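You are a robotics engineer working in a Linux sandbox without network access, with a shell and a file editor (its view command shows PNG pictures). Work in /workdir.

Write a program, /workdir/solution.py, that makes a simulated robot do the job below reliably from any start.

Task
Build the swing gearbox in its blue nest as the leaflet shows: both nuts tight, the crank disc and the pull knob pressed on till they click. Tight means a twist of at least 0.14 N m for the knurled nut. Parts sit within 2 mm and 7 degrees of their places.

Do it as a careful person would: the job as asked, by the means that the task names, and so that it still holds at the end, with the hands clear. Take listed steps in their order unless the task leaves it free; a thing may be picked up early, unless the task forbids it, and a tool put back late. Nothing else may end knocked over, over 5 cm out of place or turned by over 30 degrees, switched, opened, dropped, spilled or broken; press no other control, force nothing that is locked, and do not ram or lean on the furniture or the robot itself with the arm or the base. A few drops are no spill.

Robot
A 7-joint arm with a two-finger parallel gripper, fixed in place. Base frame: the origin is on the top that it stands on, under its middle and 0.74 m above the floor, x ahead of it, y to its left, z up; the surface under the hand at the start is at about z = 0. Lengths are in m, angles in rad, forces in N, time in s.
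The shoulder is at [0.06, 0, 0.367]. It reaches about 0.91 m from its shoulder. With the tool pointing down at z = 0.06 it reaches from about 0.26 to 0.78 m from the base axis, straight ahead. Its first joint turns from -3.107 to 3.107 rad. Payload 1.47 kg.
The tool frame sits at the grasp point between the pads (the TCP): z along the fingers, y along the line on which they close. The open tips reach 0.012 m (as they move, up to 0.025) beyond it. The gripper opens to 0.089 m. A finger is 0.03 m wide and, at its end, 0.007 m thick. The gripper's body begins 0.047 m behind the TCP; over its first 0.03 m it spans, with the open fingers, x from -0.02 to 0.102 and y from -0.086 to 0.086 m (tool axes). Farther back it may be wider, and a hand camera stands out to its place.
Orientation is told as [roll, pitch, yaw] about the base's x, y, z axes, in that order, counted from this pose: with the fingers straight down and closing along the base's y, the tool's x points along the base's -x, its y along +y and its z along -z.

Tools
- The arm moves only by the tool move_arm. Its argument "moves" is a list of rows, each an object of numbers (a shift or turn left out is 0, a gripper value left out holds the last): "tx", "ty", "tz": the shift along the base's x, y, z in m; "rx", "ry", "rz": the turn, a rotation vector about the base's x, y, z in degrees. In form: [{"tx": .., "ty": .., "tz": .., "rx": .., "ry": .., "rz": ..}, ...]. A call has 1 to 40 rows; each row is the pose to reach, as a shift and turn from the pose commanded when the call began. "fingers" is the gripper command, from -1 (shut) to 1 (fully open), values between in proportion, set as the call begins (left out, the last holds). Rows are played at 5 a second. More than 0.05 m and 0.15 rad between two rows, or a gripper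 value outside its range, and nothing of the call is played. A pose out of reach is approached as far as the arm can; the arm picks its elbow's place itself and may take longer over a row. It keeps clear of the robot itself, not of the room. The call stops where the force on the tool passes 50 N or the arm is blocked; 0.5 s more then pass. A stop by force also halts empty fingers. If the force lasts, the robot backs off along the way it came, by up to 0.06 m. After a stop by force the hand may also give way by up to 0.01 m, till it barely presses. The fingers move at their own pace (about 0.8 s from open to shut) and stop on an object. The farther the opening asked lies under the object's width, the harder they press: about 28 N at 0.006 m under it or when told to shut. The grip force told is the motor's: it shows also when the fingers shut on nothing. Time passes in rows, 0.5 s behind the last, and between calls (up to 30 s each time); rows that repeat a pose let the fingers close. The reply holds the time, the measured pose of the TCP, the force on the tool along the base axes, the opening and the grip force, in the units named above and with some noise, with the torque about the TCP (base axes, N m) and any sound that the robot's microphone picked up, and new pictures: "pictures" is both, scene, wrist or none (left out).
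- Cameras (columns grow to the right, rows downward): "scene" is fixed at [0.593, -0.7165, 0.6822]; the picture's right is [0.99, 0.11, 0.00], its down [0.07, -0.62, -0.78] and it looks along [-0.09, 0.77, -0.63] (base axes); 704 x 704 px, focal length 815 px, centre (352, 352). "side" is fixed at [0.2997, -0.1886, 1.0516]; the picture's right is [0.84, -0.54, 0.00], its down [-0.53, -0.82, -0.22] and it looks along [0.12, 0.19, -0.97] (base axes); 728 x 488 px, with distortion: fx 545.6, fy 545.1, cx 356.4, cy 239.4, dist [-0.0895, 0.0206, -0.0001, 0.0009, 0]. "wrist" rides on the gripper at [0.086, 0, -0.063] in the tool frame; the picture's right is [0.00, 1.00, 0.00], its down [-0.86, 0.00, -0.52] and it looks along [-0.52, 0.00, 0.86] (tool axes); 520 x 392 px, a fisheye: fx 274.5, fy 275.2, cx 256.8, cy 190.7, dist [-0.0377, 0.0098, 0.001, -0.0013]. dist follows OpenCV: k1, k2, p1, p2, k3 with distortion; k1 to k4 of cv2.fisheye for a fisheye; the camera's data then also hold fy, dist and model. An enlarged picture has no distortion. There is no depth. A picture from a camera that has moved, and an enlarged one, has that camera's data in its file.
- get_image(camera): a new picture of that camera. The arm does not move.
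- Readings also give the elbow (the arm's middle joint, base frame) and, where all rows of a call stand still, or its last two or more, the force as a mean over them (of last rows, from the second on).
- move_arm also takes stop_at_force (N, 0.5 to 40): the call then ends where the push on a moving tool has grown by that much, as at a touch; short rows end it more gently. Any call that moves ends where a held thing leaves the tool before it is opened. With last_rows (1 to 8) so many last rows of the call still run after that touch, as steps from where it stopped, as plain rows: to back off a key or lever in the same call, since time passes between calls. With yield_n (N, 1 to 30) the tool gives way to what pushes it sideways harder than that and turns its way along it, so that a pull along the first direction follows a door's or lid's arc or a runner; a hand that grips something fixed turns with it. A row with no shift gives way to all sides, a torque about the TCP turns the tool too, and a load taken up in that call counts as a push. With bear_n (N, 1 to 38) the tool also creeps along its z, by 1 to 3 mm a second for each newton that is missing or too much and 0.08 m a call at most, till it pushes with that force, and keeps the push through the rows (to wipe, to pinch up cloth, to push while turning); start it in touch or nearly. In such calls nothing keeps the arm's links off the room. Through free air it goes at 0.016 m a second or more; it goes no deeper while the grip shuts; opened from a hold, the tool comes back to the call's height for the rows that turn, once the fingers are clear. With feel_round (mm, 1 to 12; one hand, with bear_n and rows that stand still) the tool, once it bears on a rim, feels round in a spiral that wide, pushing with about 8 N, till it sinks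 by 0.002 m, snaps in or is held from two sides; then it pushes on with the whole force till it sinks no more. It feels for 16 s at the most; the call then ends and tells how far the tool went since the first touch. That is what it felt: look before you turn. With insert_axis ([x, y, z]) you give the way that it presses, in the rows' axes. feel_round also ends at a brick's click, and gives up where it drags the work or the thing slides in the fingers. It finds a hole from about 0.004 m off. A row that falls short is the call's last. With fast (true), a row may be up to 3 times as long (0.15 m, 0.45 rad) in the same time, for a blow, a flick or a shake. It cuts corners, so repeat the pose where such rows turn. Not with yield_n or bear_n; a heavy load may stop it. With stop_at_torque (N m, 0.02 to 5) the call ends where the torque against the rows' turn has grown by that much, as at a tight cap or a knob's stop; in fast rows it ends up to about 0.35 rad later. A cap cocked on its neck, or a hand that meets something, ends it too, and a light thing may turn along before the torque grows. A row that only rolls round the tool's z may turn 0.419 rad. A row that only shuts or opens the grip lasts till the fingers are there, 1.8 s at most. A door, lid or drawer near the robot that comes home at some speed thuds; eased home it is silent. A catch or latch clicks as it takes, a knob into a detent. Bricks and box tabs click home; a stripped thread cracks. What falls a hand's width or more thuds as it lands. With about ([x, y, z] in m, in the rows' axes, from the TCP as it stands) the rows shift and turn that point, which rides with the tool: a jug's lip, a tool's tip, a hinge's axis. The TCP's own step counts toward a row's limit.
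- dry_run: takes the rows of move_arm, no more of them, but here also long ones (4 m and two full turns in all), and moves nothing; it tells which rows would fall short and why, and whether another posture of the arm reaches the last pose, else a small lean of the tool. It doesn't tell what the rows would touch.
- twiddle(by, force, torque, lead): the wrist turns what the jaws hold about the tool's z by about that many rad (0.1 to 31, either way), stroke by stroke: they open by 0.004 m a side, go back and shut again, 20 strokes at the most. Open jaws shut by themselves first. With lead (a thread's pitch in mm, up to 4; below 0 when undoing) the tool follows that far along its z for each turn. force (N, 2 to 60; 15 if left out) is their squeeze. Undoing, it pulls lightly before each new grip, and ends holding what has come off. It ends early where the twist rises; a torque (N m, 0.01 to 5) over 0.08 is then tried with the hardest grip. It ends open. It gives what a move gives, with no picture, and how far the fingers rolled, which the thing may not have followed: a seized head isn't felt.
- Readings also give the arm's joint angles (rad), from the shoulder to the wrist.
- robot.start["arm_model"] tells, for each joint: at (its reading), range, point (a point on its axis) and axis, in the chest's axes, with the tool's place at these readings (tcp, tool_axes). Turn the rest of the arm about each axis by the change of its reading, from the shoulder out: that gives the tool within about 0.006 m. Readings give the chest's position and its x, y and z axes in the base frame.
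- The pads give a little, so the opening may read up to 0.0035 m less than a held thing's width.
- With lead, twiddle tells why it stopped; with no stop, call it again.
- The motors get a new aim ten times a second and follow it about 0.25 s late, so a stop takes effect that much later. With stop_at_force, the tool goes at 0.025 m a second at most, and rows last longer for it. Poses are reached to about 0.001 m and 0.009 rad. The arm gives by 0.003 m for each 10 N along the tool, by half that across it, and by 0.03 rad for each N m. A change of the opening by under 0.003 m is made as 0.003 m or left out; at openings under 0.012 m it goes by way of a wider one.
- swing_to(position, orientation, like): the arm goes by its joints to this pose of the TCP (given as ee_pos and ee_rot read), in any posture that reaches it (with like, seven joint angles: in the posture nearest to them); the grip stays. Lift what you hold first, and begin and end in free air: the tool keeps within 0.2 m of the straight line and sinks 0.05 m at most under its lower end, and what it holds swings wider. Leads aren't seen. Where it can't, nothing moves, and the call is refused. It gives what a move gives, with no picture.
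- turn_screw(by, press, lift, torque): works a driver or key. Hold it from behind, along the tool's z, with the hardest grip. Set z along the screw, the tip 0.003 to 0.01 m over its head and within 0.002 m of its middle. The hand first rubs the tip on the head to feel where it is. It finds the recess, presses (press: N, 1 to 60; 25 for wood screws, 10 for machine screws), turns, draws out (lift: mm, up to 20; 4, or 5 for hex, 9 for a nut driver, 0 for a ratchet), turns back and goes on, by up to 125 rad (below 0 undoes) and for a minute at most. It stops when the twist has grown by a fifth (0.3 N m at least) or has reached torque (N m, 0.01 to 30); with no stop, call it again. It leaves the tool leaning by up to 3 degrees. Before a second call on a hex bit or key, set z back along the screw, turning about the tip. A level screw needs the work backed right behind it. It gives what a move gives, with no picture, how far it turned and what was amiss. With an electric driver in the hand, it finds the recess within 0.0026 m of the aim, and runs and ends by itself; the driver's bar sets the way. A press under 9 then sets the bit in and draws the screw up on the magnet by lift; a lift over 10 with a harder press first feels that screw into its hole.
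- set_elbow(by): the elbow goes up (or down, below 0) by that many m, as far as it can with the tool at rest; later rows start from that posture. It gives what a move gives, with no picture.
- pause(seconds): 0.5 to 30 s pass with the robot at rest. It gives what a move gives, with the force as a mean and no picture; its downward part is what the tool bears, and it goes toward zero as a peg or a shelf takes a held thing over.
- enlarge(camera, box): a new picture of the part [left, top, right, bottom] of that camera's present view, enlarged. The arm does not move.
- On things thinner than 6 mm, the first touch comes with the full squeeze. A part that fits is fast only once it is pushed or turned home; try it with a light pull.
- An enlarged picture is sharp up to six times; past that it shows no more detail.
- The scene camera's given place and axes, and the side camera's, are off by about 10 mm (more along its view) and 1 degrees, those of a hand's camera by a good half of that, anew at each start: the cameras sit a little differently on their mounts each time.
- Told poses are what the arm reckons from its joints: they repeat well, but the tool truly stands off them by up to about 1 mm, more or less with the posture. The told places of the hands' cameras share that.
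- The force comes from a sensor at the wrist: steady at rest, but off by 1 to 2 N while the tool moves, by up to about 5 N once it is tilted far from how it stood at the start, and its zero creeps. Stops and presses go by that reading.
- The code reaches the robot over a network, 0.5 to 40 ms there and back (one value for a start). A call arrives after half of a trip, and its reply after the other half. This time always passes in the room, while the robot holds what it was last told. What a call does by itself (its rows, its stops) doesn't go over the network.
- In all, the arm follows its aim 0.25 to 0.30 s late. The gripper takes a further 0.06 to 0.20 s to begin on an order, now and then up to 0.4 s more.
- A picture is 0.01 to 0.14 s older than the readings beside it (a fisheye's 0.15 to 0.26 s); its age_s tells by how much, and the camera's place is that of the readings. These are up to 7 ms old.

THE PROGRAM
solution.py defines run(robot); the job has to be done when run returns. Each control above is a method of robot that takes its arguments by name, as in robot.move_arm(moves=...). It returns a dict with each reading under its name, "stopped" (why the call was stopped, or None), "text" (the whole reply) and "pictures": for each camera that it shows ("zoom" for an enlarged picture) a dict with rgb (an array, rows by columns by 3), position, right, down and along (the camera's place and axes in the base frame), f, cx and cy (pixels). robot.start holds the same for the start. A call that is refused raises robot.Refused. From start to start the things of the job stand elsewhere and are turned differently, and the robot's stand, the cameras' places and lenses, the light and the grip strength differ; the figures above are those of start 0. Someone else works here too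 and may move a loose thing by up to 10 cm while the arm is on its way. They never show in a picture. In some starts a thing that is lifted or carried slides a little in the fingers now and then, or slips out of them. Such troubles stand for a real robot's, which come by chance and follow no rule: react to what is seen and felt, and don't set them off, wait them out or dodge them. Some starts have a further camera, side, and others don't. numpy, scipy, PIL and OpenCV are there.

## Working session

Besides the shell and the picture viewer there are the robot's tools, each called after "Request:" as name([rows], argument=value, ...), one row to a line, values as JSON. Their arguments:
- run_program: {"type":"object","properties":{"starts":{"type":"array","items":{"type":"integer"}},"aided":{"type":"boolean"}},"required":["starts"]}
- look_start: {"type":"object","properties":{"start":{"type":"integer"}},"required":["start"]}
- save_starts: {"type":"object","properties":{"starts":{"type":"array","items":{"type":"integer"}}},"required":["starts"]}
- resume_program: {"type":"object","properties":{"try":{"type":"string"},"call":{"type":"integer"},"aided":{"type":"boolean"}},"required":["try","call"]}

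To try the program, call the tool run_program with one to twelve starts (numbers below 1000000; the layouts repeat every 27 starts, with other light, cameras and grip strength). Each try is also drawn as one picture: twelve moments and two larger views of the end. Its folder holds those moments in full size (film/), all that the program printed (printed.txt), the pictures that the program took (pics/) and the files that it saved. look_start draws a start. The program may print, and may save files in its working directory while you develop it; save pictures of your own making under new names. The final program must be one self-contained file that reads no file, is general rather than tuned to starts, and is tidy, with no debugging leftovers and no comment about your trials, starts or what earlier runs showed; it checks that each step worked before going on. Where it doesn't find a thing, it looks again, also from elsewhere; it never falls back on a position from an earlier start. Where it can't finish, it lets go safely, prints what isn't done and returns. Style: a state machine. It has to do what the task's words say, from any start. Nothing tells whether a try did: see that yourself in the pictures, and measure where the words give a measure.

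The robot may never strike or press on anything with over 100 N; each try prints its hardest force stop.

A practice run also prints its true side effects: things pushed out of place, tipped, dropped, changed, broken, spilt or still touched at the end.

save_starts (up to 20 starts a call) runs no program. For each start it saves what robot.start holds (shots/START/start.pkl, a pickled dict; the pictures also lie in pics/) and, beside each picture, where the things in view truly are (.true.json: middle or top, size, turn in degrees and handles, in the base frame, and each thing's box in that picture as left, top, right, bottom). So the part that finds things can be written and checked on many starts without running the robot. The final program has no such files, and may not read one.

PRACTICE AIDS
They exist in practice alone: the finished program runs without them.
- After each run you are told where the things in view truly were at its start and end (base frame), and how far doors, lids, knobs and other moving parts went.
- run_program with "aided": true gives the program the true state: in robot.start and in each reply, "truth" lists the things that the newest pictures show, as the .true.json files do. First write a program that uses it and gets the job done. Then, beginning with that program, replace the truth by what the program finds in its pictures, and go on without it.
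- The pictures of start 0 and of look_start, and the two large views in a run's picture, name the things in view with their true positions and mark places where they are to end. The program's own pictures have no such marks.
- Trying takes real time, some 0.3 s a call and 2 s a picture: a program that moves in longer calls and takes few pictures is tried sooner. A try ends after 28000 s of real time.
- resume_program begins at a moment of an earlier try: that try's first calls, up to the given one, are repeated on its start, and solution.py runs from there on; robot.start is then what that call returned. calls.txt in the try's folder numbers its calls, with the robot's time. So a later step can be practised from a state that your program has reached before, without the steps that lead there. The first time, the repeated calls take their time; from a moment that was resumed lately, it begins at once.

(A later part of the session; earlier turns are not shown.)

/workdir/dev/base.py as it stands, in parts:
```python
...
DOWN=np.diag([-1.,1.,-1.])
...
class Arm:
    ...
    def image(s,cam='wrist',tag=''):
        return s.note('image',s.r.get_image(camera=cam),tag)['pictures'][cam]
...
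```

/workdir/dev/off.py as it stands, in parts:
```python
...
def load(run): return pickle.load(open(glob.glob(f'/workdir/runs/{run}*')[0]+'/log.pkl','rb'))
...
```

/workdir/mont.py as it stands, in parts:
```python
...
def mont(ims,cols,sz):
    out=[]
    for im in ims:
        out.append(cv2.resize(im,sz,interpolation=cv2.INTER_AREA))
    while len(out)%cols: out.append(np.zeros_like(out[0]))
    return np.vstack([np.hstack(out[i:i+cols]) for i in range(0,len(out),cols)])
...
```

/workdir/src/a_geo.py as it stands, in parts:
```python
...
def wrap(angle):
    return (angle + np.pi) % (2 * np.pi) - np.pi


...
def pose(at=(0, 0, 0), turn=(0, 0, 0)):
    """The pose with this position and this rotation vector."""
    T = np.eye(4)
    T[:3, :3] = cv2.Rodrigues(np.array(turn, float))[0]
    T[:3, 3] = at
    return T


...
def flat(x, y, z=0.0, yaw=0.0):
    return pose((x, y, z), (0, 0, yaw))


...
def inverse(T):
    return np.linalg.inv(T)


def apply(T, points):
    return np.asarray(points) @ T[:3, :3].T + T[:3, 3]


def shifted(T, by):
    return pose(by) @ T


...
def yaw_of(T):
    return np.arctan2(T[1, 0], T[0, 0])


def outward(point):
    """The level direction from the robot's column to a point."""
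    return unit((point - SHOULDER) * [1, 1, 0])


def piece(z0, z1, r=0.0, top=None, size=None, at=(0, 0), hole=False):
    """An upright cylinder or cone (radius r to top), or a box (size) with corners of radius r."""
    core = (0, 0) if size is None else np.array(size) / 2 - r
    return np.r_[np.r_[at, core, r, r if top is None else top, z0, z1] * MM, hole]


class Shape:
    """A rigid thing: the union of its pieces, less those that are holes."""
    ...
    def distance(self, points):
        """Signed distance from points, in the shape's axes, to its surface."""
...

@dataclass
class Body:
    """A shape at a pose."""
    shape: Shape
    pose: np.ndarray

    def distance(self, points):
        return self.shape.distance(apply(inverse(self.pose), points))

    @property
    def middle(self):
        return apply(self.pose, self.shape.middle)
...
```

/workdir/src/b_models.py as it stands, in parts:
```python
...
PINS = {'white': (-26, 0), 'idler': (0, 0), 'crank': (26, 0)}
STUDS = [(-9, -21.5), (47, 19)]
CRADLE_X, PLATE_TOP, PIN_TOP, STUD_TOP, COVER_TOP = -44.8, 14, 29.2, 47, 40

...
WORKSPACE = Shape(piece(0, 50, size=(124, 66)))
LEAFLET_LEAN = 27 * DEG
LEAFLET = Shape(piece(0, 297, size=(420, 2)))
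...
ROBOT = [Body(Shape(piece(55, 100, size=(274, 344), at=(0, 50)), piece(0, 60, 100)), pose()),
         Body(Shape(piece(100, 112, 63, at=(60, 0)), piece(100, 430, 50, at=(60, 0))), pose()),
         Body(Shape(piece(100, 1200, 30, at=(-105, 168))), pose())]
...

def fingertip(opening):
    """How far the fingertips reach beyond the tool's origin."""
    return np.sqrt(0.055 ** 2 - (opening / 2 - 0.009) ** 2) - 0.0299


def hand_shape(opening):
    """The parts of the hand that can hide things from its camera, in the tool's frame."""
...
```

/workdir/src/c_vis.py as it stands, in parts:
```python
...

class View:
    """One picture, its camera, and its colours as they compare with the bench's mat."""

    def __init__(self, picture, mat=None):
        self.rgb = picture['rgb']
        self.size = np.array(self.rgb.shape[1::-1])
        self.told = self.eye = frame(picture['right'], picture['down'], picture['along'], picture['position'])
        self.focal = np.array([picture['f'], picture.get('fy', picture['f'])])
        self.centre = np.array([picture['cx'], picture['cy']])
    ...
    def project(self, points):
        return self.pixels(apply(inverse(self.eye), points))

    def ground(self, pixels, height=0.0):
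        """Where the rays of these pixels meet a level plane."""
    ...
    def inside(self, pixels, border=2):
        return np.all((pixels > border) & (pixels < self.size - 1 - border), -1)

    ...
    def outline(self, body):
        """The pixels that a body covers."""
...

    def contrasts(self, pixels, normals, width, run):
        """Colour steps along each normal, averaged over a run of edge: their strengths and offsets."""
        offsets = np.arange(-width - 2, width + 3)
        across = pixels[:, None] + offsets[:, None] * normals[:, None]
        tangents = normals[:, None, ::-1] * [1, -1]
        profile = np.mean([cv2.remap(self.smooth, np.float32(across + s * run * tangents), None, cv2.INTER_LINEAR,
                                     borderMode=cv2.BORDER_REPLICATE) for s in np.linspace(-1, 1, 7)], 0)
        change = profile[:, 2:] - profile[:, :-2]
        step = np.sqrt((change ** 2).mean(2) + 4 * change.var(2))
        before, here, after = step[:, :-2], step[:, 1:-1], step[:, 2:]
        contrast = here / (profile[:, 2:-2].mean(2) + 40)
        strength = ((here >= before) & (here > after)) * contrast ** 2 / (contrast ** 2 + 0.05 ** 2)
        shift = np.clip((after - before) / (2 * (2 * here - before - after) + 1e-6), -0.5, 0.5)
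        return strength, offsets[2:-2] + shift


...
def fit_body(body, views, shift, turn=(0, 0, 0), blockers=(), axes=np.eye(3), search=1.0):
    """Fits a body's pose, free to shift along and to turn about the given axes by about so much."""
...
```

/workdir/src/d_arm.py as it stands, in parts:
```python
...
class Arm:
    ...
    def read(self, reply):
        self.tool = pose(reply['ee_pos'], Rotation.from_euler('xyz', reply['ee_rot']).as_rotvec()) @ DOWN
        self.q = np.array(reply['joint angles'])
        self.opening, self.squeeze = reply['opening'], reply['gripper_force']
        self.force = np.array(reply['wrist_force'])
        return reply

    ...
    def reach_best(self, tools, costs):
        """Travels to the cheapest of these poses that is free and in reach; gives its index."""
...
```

View /workdir/view/a.png

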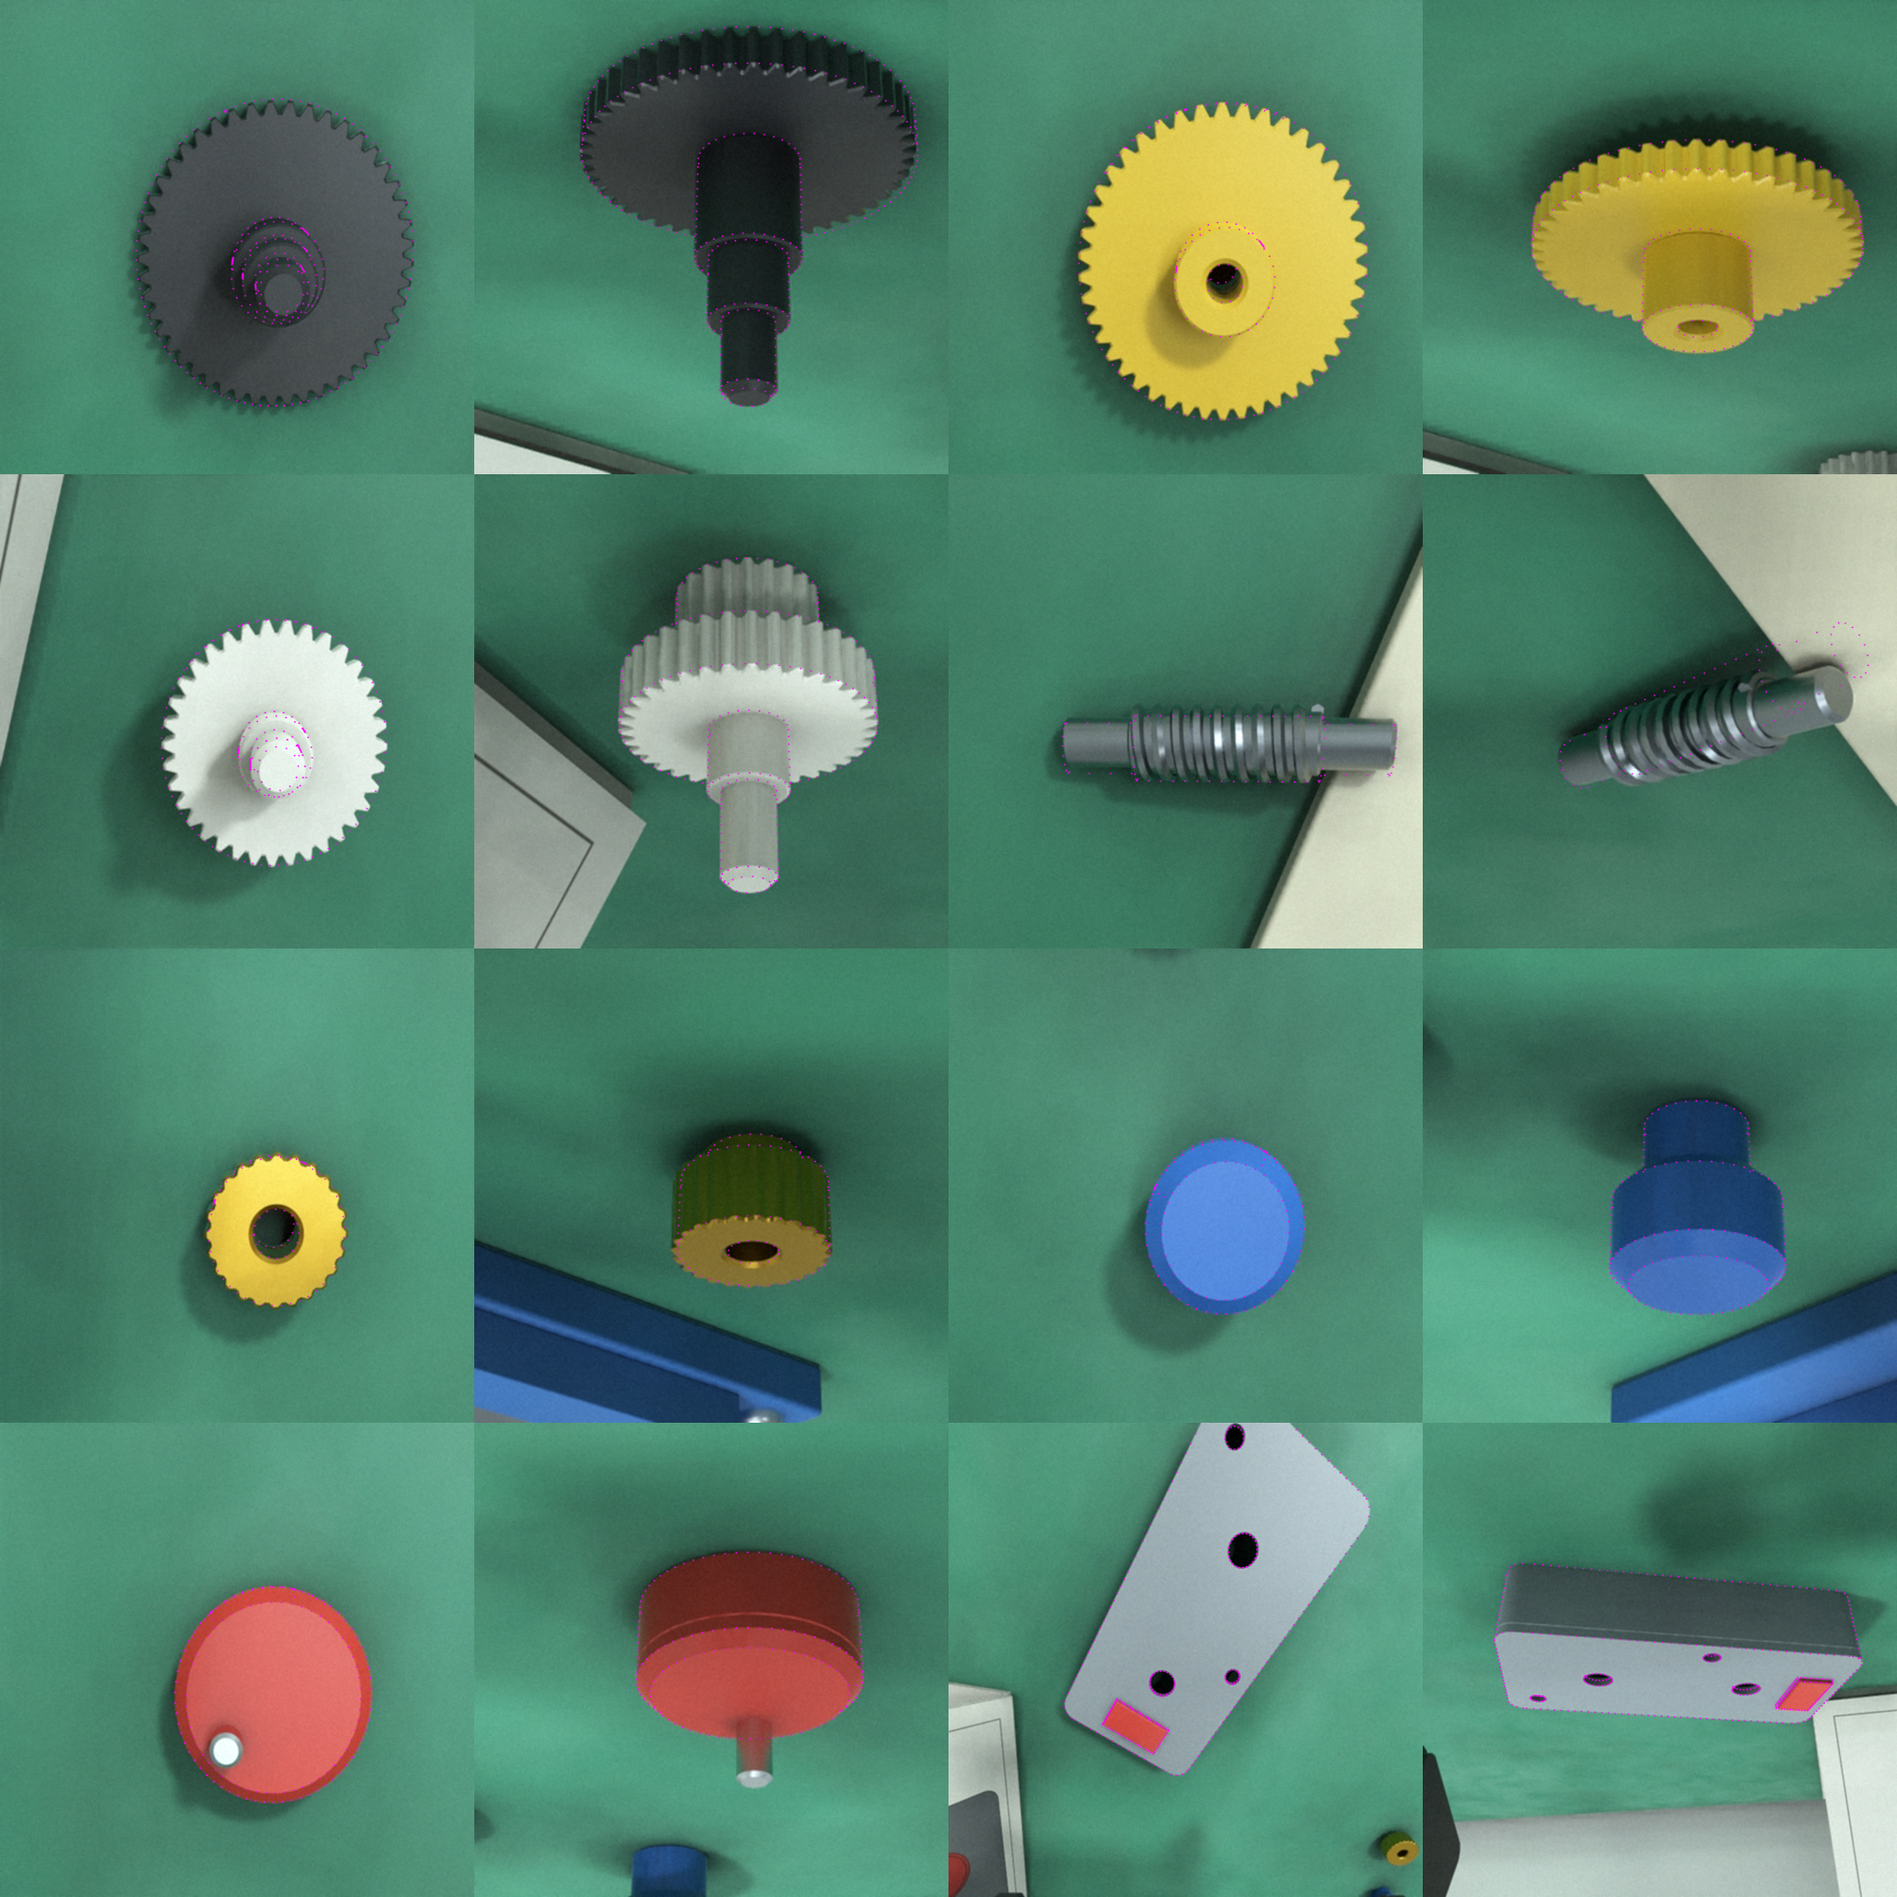

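```bash
cd /workdir; python - <<'EOF'
s=open('src/b_models.py').read()
a=s.index("WORM = "); b=s.index("def fingertip")
s=s[:a]+'''WORM = Shape(piece(-21, 21, 3), piece(-12, 12, 4.3))
CRANK = Shape(piece(0.2, 5, 19.3), piece(5, 17.8, 5.95), piece(17.8, 25.4, 4.5), piece(25.4, 33.2, 3),
              piece(33.2, 34, 3, top=2.3))
IDLER = Shape(piece(0.2, 6.5, 8.4), piece(6.5, 10, 18.35), piece(10, 19, 6), piece(15, 19, 2.3, hole=True))
WHITE = Shape(piece(0.2, 11.5, 8.4), piece(11.5, 18, 14.35), piece(18, 25.5, 4.5), piece(25.5, 35.3, 3),
              piece(35.3, 36.1, 3, top=2.3))
COVER = Shape(piece(0, 25.3, 6, size=(116, 58)), piece(25.3, 26.6, size=(12, 24), at=(-47, 0)),
              *[piece(22.5, 25.3, 4.8, at=PINS[name], hole=True) for name in ('white', 'crank')],
              *[piece(22.5, 25.3, 2.8, at=at, hole=True) for at in STUDS])
NUT = Shape(piece(0.1, 3.3, 5.5), piece(3.3, 12, 8.35), piece(0, 12, 2.8, hole=True))
KNOB = Shape(piece(0.2, 10, 6), piece(10, 18, 9.5), piece(18, 20, 9.5, top=7.5))
DISC = Shape(piece(0.2, 9.5, 12.5), piece(9.5, 11, 12.5, top=11))


'''+s[b:]
a=s.index("LEAFLET_LEAN"); b=s.index("ROBOT =")
s=s[:a]+'''# The leaflet's frame: origin in the middle of its foot, y towards its back, where the bench ends.
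LEAFLET = Body(Shape(piece(-2, 0, size=(420, 297), at=(0, 148.5))), pose(turn=X * 63.2 * DEG))
LEAFLET_BACK = Shape(piece(0, 4, size=(420, 193), at=(0, 96.5)), piece(0, 200, size=(300, 80), at=(0, 150)),
                     piece(0, 700, size=(1200, 100), at=(0, 270)))
'''+s[b:]
s=s.replace("STUD_TOP, COVER_TOP = -44.8, 14, 29.2, 47, 40","STUD_TOP, COVER_TOP = -44.8, 14, 29.2, 47, 39.3")
open('src/b_models.py','w').write(s)

s=open('src/c_vis.py').read()
s=s.replace('''    def contrasts(self''','''    def clear(self, bodies=()):
        """The pixels that neither the hand nor any of these bodies covers."""
        covered = np.zeros(self.rgb.shape[:2], np.uint8)
        for body in [*self.hand, *bodies]:
            covered |= self.outline(body)
        return cv2.dilate(covered, np.ones((7, 7))) == 0

    def sample(self, image, points):
        """An image's values at the pixels of some points; 0 outside the picture."""
        pixels = self.project(points)
        column, row = np.moveaxis(np.clip(np.rint(pixels), 0, self.size - 1).astype(int), -1, 0)
        return image[row, column] * self.inside(pixels, 0)

    def patches(self, mask, height, closing=1):
        """The connected patches of a mask, as they would lie on a level plane."""
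        mask = cv2.morphologyEx(np.uint8(mask), cv2.MORPH_CLOSE, np.ones((2 * closing + 1,) * 2))
        mat = self.mask('mat')
        found = []
        for contour in cv2.findContours(mask, cv2.RETR_EXTERNAL, cv2.CHAIN_APPROX_NONE)[0]:
            if len(contour) < 8:
                continue
            border = np.float32(self.ground(contour[:, 0], height)[:, :2] / MM)
            (x, y), sides, angle = cv2.minAreaRect(border)
            area = cv2.drawContours(np.zeros_like(mask), [contour], 0, 1, -1)
            ring = cv2.dilate(area, np.ones((11, 11))) > cv2.dilate(area, np.ones((5, 5)))
            found.append(Patch(flat(x * MM, y * MM, height, (angle + 90 * (sides[1] > sides[0])) * DEG),
                               max(sides) * MM, min(sides) * MM, area > 0, mat[ring].mean() if ring.any() else 0.0))
        return found

    def contrasts(self''')
s=s.replace('''class View:''','''@dataclass
class Patch:
    """A patch of colour: its place (x along its length), size, pixels, and how much mat lies round it."""
    pose: np.ndarray
    length: float
    width: float
    area: np.ndarray
    on_mat: float


class View:''')
s+='''

def find_nest(views):
    """The pose of the blue patch most like the nest, but for half a turn; or None."""
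    found = []
    for view in views:
        for patch in view.patches(view.mask('blue'), 10 * MM):
            misfit = abs(np.log(patch.length / 0.175 + 1e-9)) + abs(np.log(patch.width / 0.09 + 1e-9))
            if misfit < 0.8 and patch.on_mat > 0.3 and np.linalg.norm((patch.pose[:3, 3] - SHOULDER)[:2]) < 0.85:
                found.append((misfit - 0.3 * patch.on_mat, shifted(patch.pose, -10 * MM * Z)))
    return min(found, key=lambda item: item[0])[1] if found else None


def find_leaflet(views, nest):
    """The leaflet's pose, from the line where its paper meets the mat behind the nest; or None."""
    xs = np.linspace(-205, 205, 28)
    paper = [(x, 6, 6) for x in xs] + [(x, 6, 6) for x in (-205, -198, 198, 205) for _ in range(3)]
    mat = [(x, -8, 0) for x in xs] + [(x, 2, 0) for x in (-222, -215, 215, 222) for _ in range(3)]
    points, sign = np.array(paper + mat) * MM, np.repeat([1, -1], len(paper))
    images = [cv2.blur(np.float32(1 - 2 * view.mask('mat')) * view.clear(ROBOT), (3, 3)) for view in views]
    random, best, spread = np.random.default_rng(0), np.array([0, 0.17, 0]), np.array([0.2, 0.1, 0.22])
    for count in (5000, 1200, 500):
        x, y, yaw = (best + spread * random.uniform(-1, 1, (count, 3))).T[..., None]
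        at = apply(nest, np.stack([x + np.cos(yaw) * points[:, 0] - np.sin(yaw) * points[:, 1],
                                   y + np.sin(yaw) * points[:, 0] + np.cos(yaw) * points[:, 1],
                                   0 * x + points[:, 2]], -1))
        seen = np.clip(sum(view.sample(image, at) for view, image in zip(views, images)), -1, 1)
        merit = (seen * sign).mean(1)
        best, spread = np.c_[x, y, yaw][merit.argmax()], spread * [0.35, 0.15, 0.2]
    if merit.max() < 0.6:
        return None
    board = Body(LEAFLET.shape, nest @ flat(best[0], best[1], 0, best[2]) @ LEAFLET.pose)
    board, _ = fit_body(board, views, (4 * MM, 2 * MM, 0.1 * MM), (0, 0, 0.7 * DEG), ROBOT, nest[:3, :3])
    return board.pose @ inverse(LEAFLET.pose)
'''
open('src/c_vis.py','w').write(s)
EOF
cat > src/e_eyes.py <<'EOF'


# ---------------------------------------------------------------- the cameras

class Eyes:
    """Takes pictures, and brings the hand's camera to where it sees a point."""

    def __init__(self, robot, arm):
        self.robot, self.arm = robot, arm
        self.first = {name: View(picture) for name, picture in robot.start['pictures'].items()}
        self.lens = self.first['wrist']
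        self.fixed = [name for name in self.first if name != 'wrist']
        self.mount = inverse(arm.tool) @ self.lens.told     # the hand's camera in the tool's frame, as told
        self.trim = pose()                                  # and how it really sits against that
        self.mat = self.lens.mat
        self.on_hand(self.lens)

    def on_hand(self, view):
        view.eye = view.told @ self.trim
        view.tool = view.told @ inverse(self.mount)
        view.hand = [Body(hand_shape(self.arm.opening), view.tool)]
        return view

    def picture(self, camera='wrist'):
        picture = self.robot.get_image(camera=camera)['pictures'][camera]
        return self.on_hand(View(picture, self.mat)) if camera == 'wrist' else View(picture, self.first[camera].mat)

    def close_up(self, point, radius):
        """An enlarged picture, by the hand's camera, of a ball round a point."""
        seen = apply(inverse(self.arm.tool @ self.mount @ self.trim), point)
        half = np.clip(self.lens.focal[0] * np.arctan(radius / np.linalg.norm(seen)), 44, self.lens.size[1] / 2 - 2)
        middle = np.clip(self.lens.pixels(seen), half, self.lens.size - half)
        reply = self.robot.enlarge(camera='wrist', box=np.r_[middle - half, middle + half].tolist())
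        return self.on_hand(View(reply['pictures']['zoom'], self.mat))

    def go_and_see(self, point, distance, angles, dislike=lambda tool, eye: 0.0):
        """Brings the camera to that distance from a point, which it sees at one of these angles to the tool."""
        tools, costs = [], []
        for yaw, angle, lean in itertools.product(np.arange(0, 360, 20), angles, (0, 15, 30, 45)):
            tool = pose(turn=np.cross(outward(point), Z) * lean * DEG) @ flat(0, 0, 0, yaw * DEG) @ DOWN
            sight = tool[:3, :3] @ [-np.sin(angle * DEG), 0, np.cos(angle * DEG)]
            eye = point - distance * sight
            tool = shifted(tool, eye - apply(tool, self.mount[:3, 3]))
            tools.append((tool, eye))
            costs.append(0.04 * lean + 10 * max(0, 0.7 + sight[2]) + dislike(tool, eye))
        eyes = np.array([eye for _, eye in tools])
        lines = np.linspace(eyes, np.tile(point, (len(eyes), 1)), 40)[:-5]
        for body in self.arm.furniture + ROBOT:
            costs = np.where(body.distance(lines).min(0) < 12 * MM, np.inf, costs)
        self.arm.reach_best([tool for tool, _ in tools], costs)
EOF
cat > dev/t_nest.py <<'EOF'
from dev.off import *
from dev.layouts import LAY
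ims=[]
for s in range(40):
    d=pickle.load(open(f'shots/{s}/start.pkl','rb'))
    V={k:View(p) for k,p in d['pictures'].items()}
    tool=pose(d['ee_pos'],Rotation.from_euler('xyz',d['ee_rot']).as_rotvec())@DOWN
    V['wrist'].hand=[Body(hand_shape(0.089),tool)]
    T=LAY[s%27]; o=f'{s} '
    t0=time.time()
    for k,v in list(V.items())+[('all',None)]:
        n=find_nest([v] if v else V.values())
        if n is None: o+=f'{k} None | '; continue
        if 'gearbox plate' in T: t=T['gearbox plate']; o+=f"{k} {(n[:2,3]-t['centre'][:2])*1e3} {wrap(2*(yaw_of(n)-t['yaw']*DEG))/2/DEG:.0f} | "
        else: o+=f'{k} {n[:2,3]}'
    if 'gearbox leaflet' in T and 'gearbox plate' in T:
        l=T['gearbox leaflet']; Lp=flat(*l['centre'][:2],0,l['yaw']*DEG)@flat(0,-0.0965)
        o+=f'robot {apply(inverse(Lp),SHOULDER)[:2]}'
    print(o,round(time.time()-t0,2))
    if s<6:
        im=V['wrist'].rgb[:,:,::-1].copy(); im[~V['wrist'].clear(ROBOT)]//=2; im[~V['wrist'].clear(ROBOT),2]+=80; ims.append(im)
cv2.imwrite('view/a.png',mont(ims,3,(650,490)))
EOF
python -m dev.t_nest
```

```text
0 scene [ 14.42 -31.01] 1 | wrist [-3.66 -1.38] 1 | side [18.56  3.18] 0 | all [18.56  3.18] 0 | robot [-0.29 -0.41] 0.03
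1 scene [  4.55 -36.76] -1 | wrist [-2.39 -0.67] 0 | side [-16.81   1.41] 1 | all [-16.81   1.41] 1 | robot [-0.26 -0.47] 0.03
2 scene [-23.86  -0.47] 0 | wrist [ 0.57 -4.47] -1 | side [  3.44 -17.63] 1 | all [  3.44 -17.63] 1 |  0.03
3 scene [ 6.26 -6.72] 1 | wrist [8.05 4.71] -1 | side [ 14.02 -30.72] 8 | all [ 6.26 -6.72] 1 | robot [-0.29 -0.49] 0.03
4 scene [ 1.67 -5.99] -1 | wrist [-5.7  -3.04] -0 | side [-16.04 -12.43] -0 | all [ 1.67 -5.99] -1 | robot [ 0.42 -0.41] 0.03
5 scene [11.47 -1.6 ] -0 | wrist [-1.28  4.63] -0 | side [-5.86 -3.28] 0 | all [11.47 -1.6 ] -0 | robot [-0.16 -0.34] 0.03
6 scene [-19.51 -17.33] -1 | wrist None | side [10.81  3.29] -0 | all [-19.51 -17.33] -1 | robot [-0.14 -0.35] 0.03
7 scene [ -8.42 -13.63] 0 | wrist [0.93 0.52] -0 | side [-2.86 12.51] 0 | all [ -8.42 -13.63] 0 | robot [-0.26 -0.33] 0.03
8 scene [-18.19  -0.69] 0 | wrist None | side [ -2.56 -10.87] -1 | all [ -2.56 -10.87] -1 | robot [-0.12 -0.34] 0.03
9 scene [-0.87 -0.83] 0 | wrist [-0.08  1.36] -0 | side [  3.65 -41.12] -0 | all [-0.08  1.36] -0 | robot [-0.33 -0.41] 0.03
10 scene [-12.66  -9.08] 1 | wrist [ 31.5  -22.39] 1 | side [ -2.82 -17.46] 0 | all [-12.66  -9.08] 1 | robot [-0.08 -0.4 ] 0.03
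11 scene [-4.73 11.07] 1 | wrist [-13.34  -7.46] 1 | side [-6.88 10.85] 0 | all [-6.88 10.85] 0 | robot [-0.11 -0.35] 0.03
12 scene [-6.12  1.09] -0 | wrist None | side [13.25  8.47] -0 | all [13.25  8.47] -0 | robot [-0.23 -0.39] 0.03
13 scene [0.75 0.1 ]wrist None | side [0.77 0.08]all [0.77 0.08] 0.03
14 scene [ 24.63 -37.38] 1 | wrist [-2.55  1.75] -1 | side [ 4.24 10.56] -0 | all [ 4.24 10.56] -0 | robot [-0.24 -0.45] 0.03
15 scene [-4.85  8.27] 0 | wrist None | side [-0.88 -3.03] -1 | all [-0.88 -3.03] -1 | robot [-0.1  -0.43] 0.03
16 scene [41.51 -0.44] -0 | wrist [-2.78  5.15] 0 | side [-1.01 -2.66] 0 | all [41.51 -0.44] -0 |  0.03
17 scene [ 13.25 -22.77] -2 | wrist [-0.2  -7.96] -0 | side [7.57 5.13] -0 | all [7.57 5.13] -0 | robot [ 0.48 -0.42] 0.03
18 scene [-6.98  7.85] -1 | wrist [-1.9  -1.28] 1 | side [-9.58 -0.57] -0 | all [-9.58 -0.57] -0 |  0.03
19 scene [ -2.78 -33.78] 1 | wrist [-6.03  0.7 ] -0 | side [2.91 2.43] -0 | all [2.91 2.43] -0 |  0.03
20 scene [ 11.39 -13.84] 1 | wrist [-4.59 -0.79] 0 | side [5.68 1.71] 0 | all [ 11.39 -13.84] 1 |  0.03
21 scene [ 8.67 20.92] -0 | wrist [-9.5 14. ] -1 | side [-31.64   1.15] 0 | all [ 8.67 20.92] -0 | robot [-0.3  -0.42] 0.03
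22 scene [-1.19 13.05] -1 | wrist [-6.62  3.88] -0 | side [ 0.38 -4.76] 0 | all [-6.62  3.88] -0 | robot [-0.17 -0.46] 0.03
23 scene [ 5.85 38.74] -2 | wrist [-1.75  2.08] -0 | side [-8.35 -3.97] 0 | all [ 5.85 38.74] -2 | robot [-0.34 -0.39] 0.03
24 scene [ 11.01 -18.69] 0 | wrist [-7.26  3.49] 1 | side [ 9.97 -9.95] 0 | all [-7.26  3.49] 1 | robot [-0.21 -0.38] 0.03
25 scene [-7.7  -4.21] 1 | wrist [-1.22 -3.45] -0 | side [-7.52 -3.17] 0 | all [-7.7  -4.21] 1 | robot [-0.09 -0.43] 0.03
26 scene [-6.39 12.23] 0 | wrist [-3.22 -0.46] 1 | side [ 1.83 15.33] 0 | all [-6.39 12.23] 0 | robot [ 0.44 -0.39] 0.03
27 scene [  5.58 -10.53] 1 | wrist [-1.22 -1.76] 0 | side [ 5.76 -2.02] 2 | all [-1.22 -1.76] 0 | robot [-0.29 -0.41] 0.03
28 scene [0.14 2.21] 1 | wrist [-9.94  2.77] 1 | side [11.39  7.5 ] 1 | all [-9.94  2.77] 1 | robot [-0.26 -0.47] 0.03
29 scene [11.94  9.45] 1 | wrist [-15.01   4.63] -0 | side [-5.31 -3.95] 0 | all [-5.31 -3.95] 0 |  0.03
30 scene [3.44 5.44] 0 | wrist [-9.84 -1.18] 1 | side [-9.48  0.94] -0 | all [3.44 5.44] 0 | robot [-0.29 -0.49] 0.03
31 scene [-1.51 -6.58] -1 | wrist [-5.46  2.  ] -1 | side [-5.11  1.47] 0 | all [-5.11  1.47] 0 | robot [ 0.42 -0.41] 0.03
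32 scene [21.56 -0.85] 0 | wrist [  2.   -18.01] 0 | side [-9.13 -6.21] -1 | all [21.56 -0.85] 0 | robot [-0.16 -0.34] 0.03
33 scene [ 10.72 -19.08] 1 | wrist [39.31  5.8 ] -31 | side [ 4.69 -9.77] 0 | all [ 4.69 -9.77] 0 | robot [-0.14 -0.35] 0.03
34 scene [17.94 -9.11] -0 | wrist [-3.39  8.02] 1 | side [11.27 -1.73] 0 | all [17.94 -9.11] -0 | robot [-0.26 -0.33] 0.03
35 scene [18.19 14.1 ] -1 | wrist [-5.21 -4.45] -0 | side None | all [18.19 14.1 ] -1 | robot [-0.12 -0.34] 0.03
36 scene [ -7.87 -24.05] 0 | wrist [-2.64  2.6 ] -0 | side [-1.28  0.57] -1 | all [-2.64  2.6 ] -0 | robot [-0.33 -0.41] 0.03
37 scene [-8.96 19.6 ] 0 | wrist None | side [2.96 0.12] 0 | all [-8.96 19.6 ] 0 | robot [-0.08 -0.4 ] 0.03
38 scene [ 30.24 -18.27] -1 | wrist None | side [ -1.96 -18.98] 0 | all [ -1.96 -18.98] 0 | robot [-0.11 -0.35] 0.03
39 scene [10.68 -8.77] -1 | wrist [-5.95 -6.17] -1 | side [-2.16  3.73] 0 | all [10.68 -8.77] -1 | robot [-0.23 -0.39] 0.03
```

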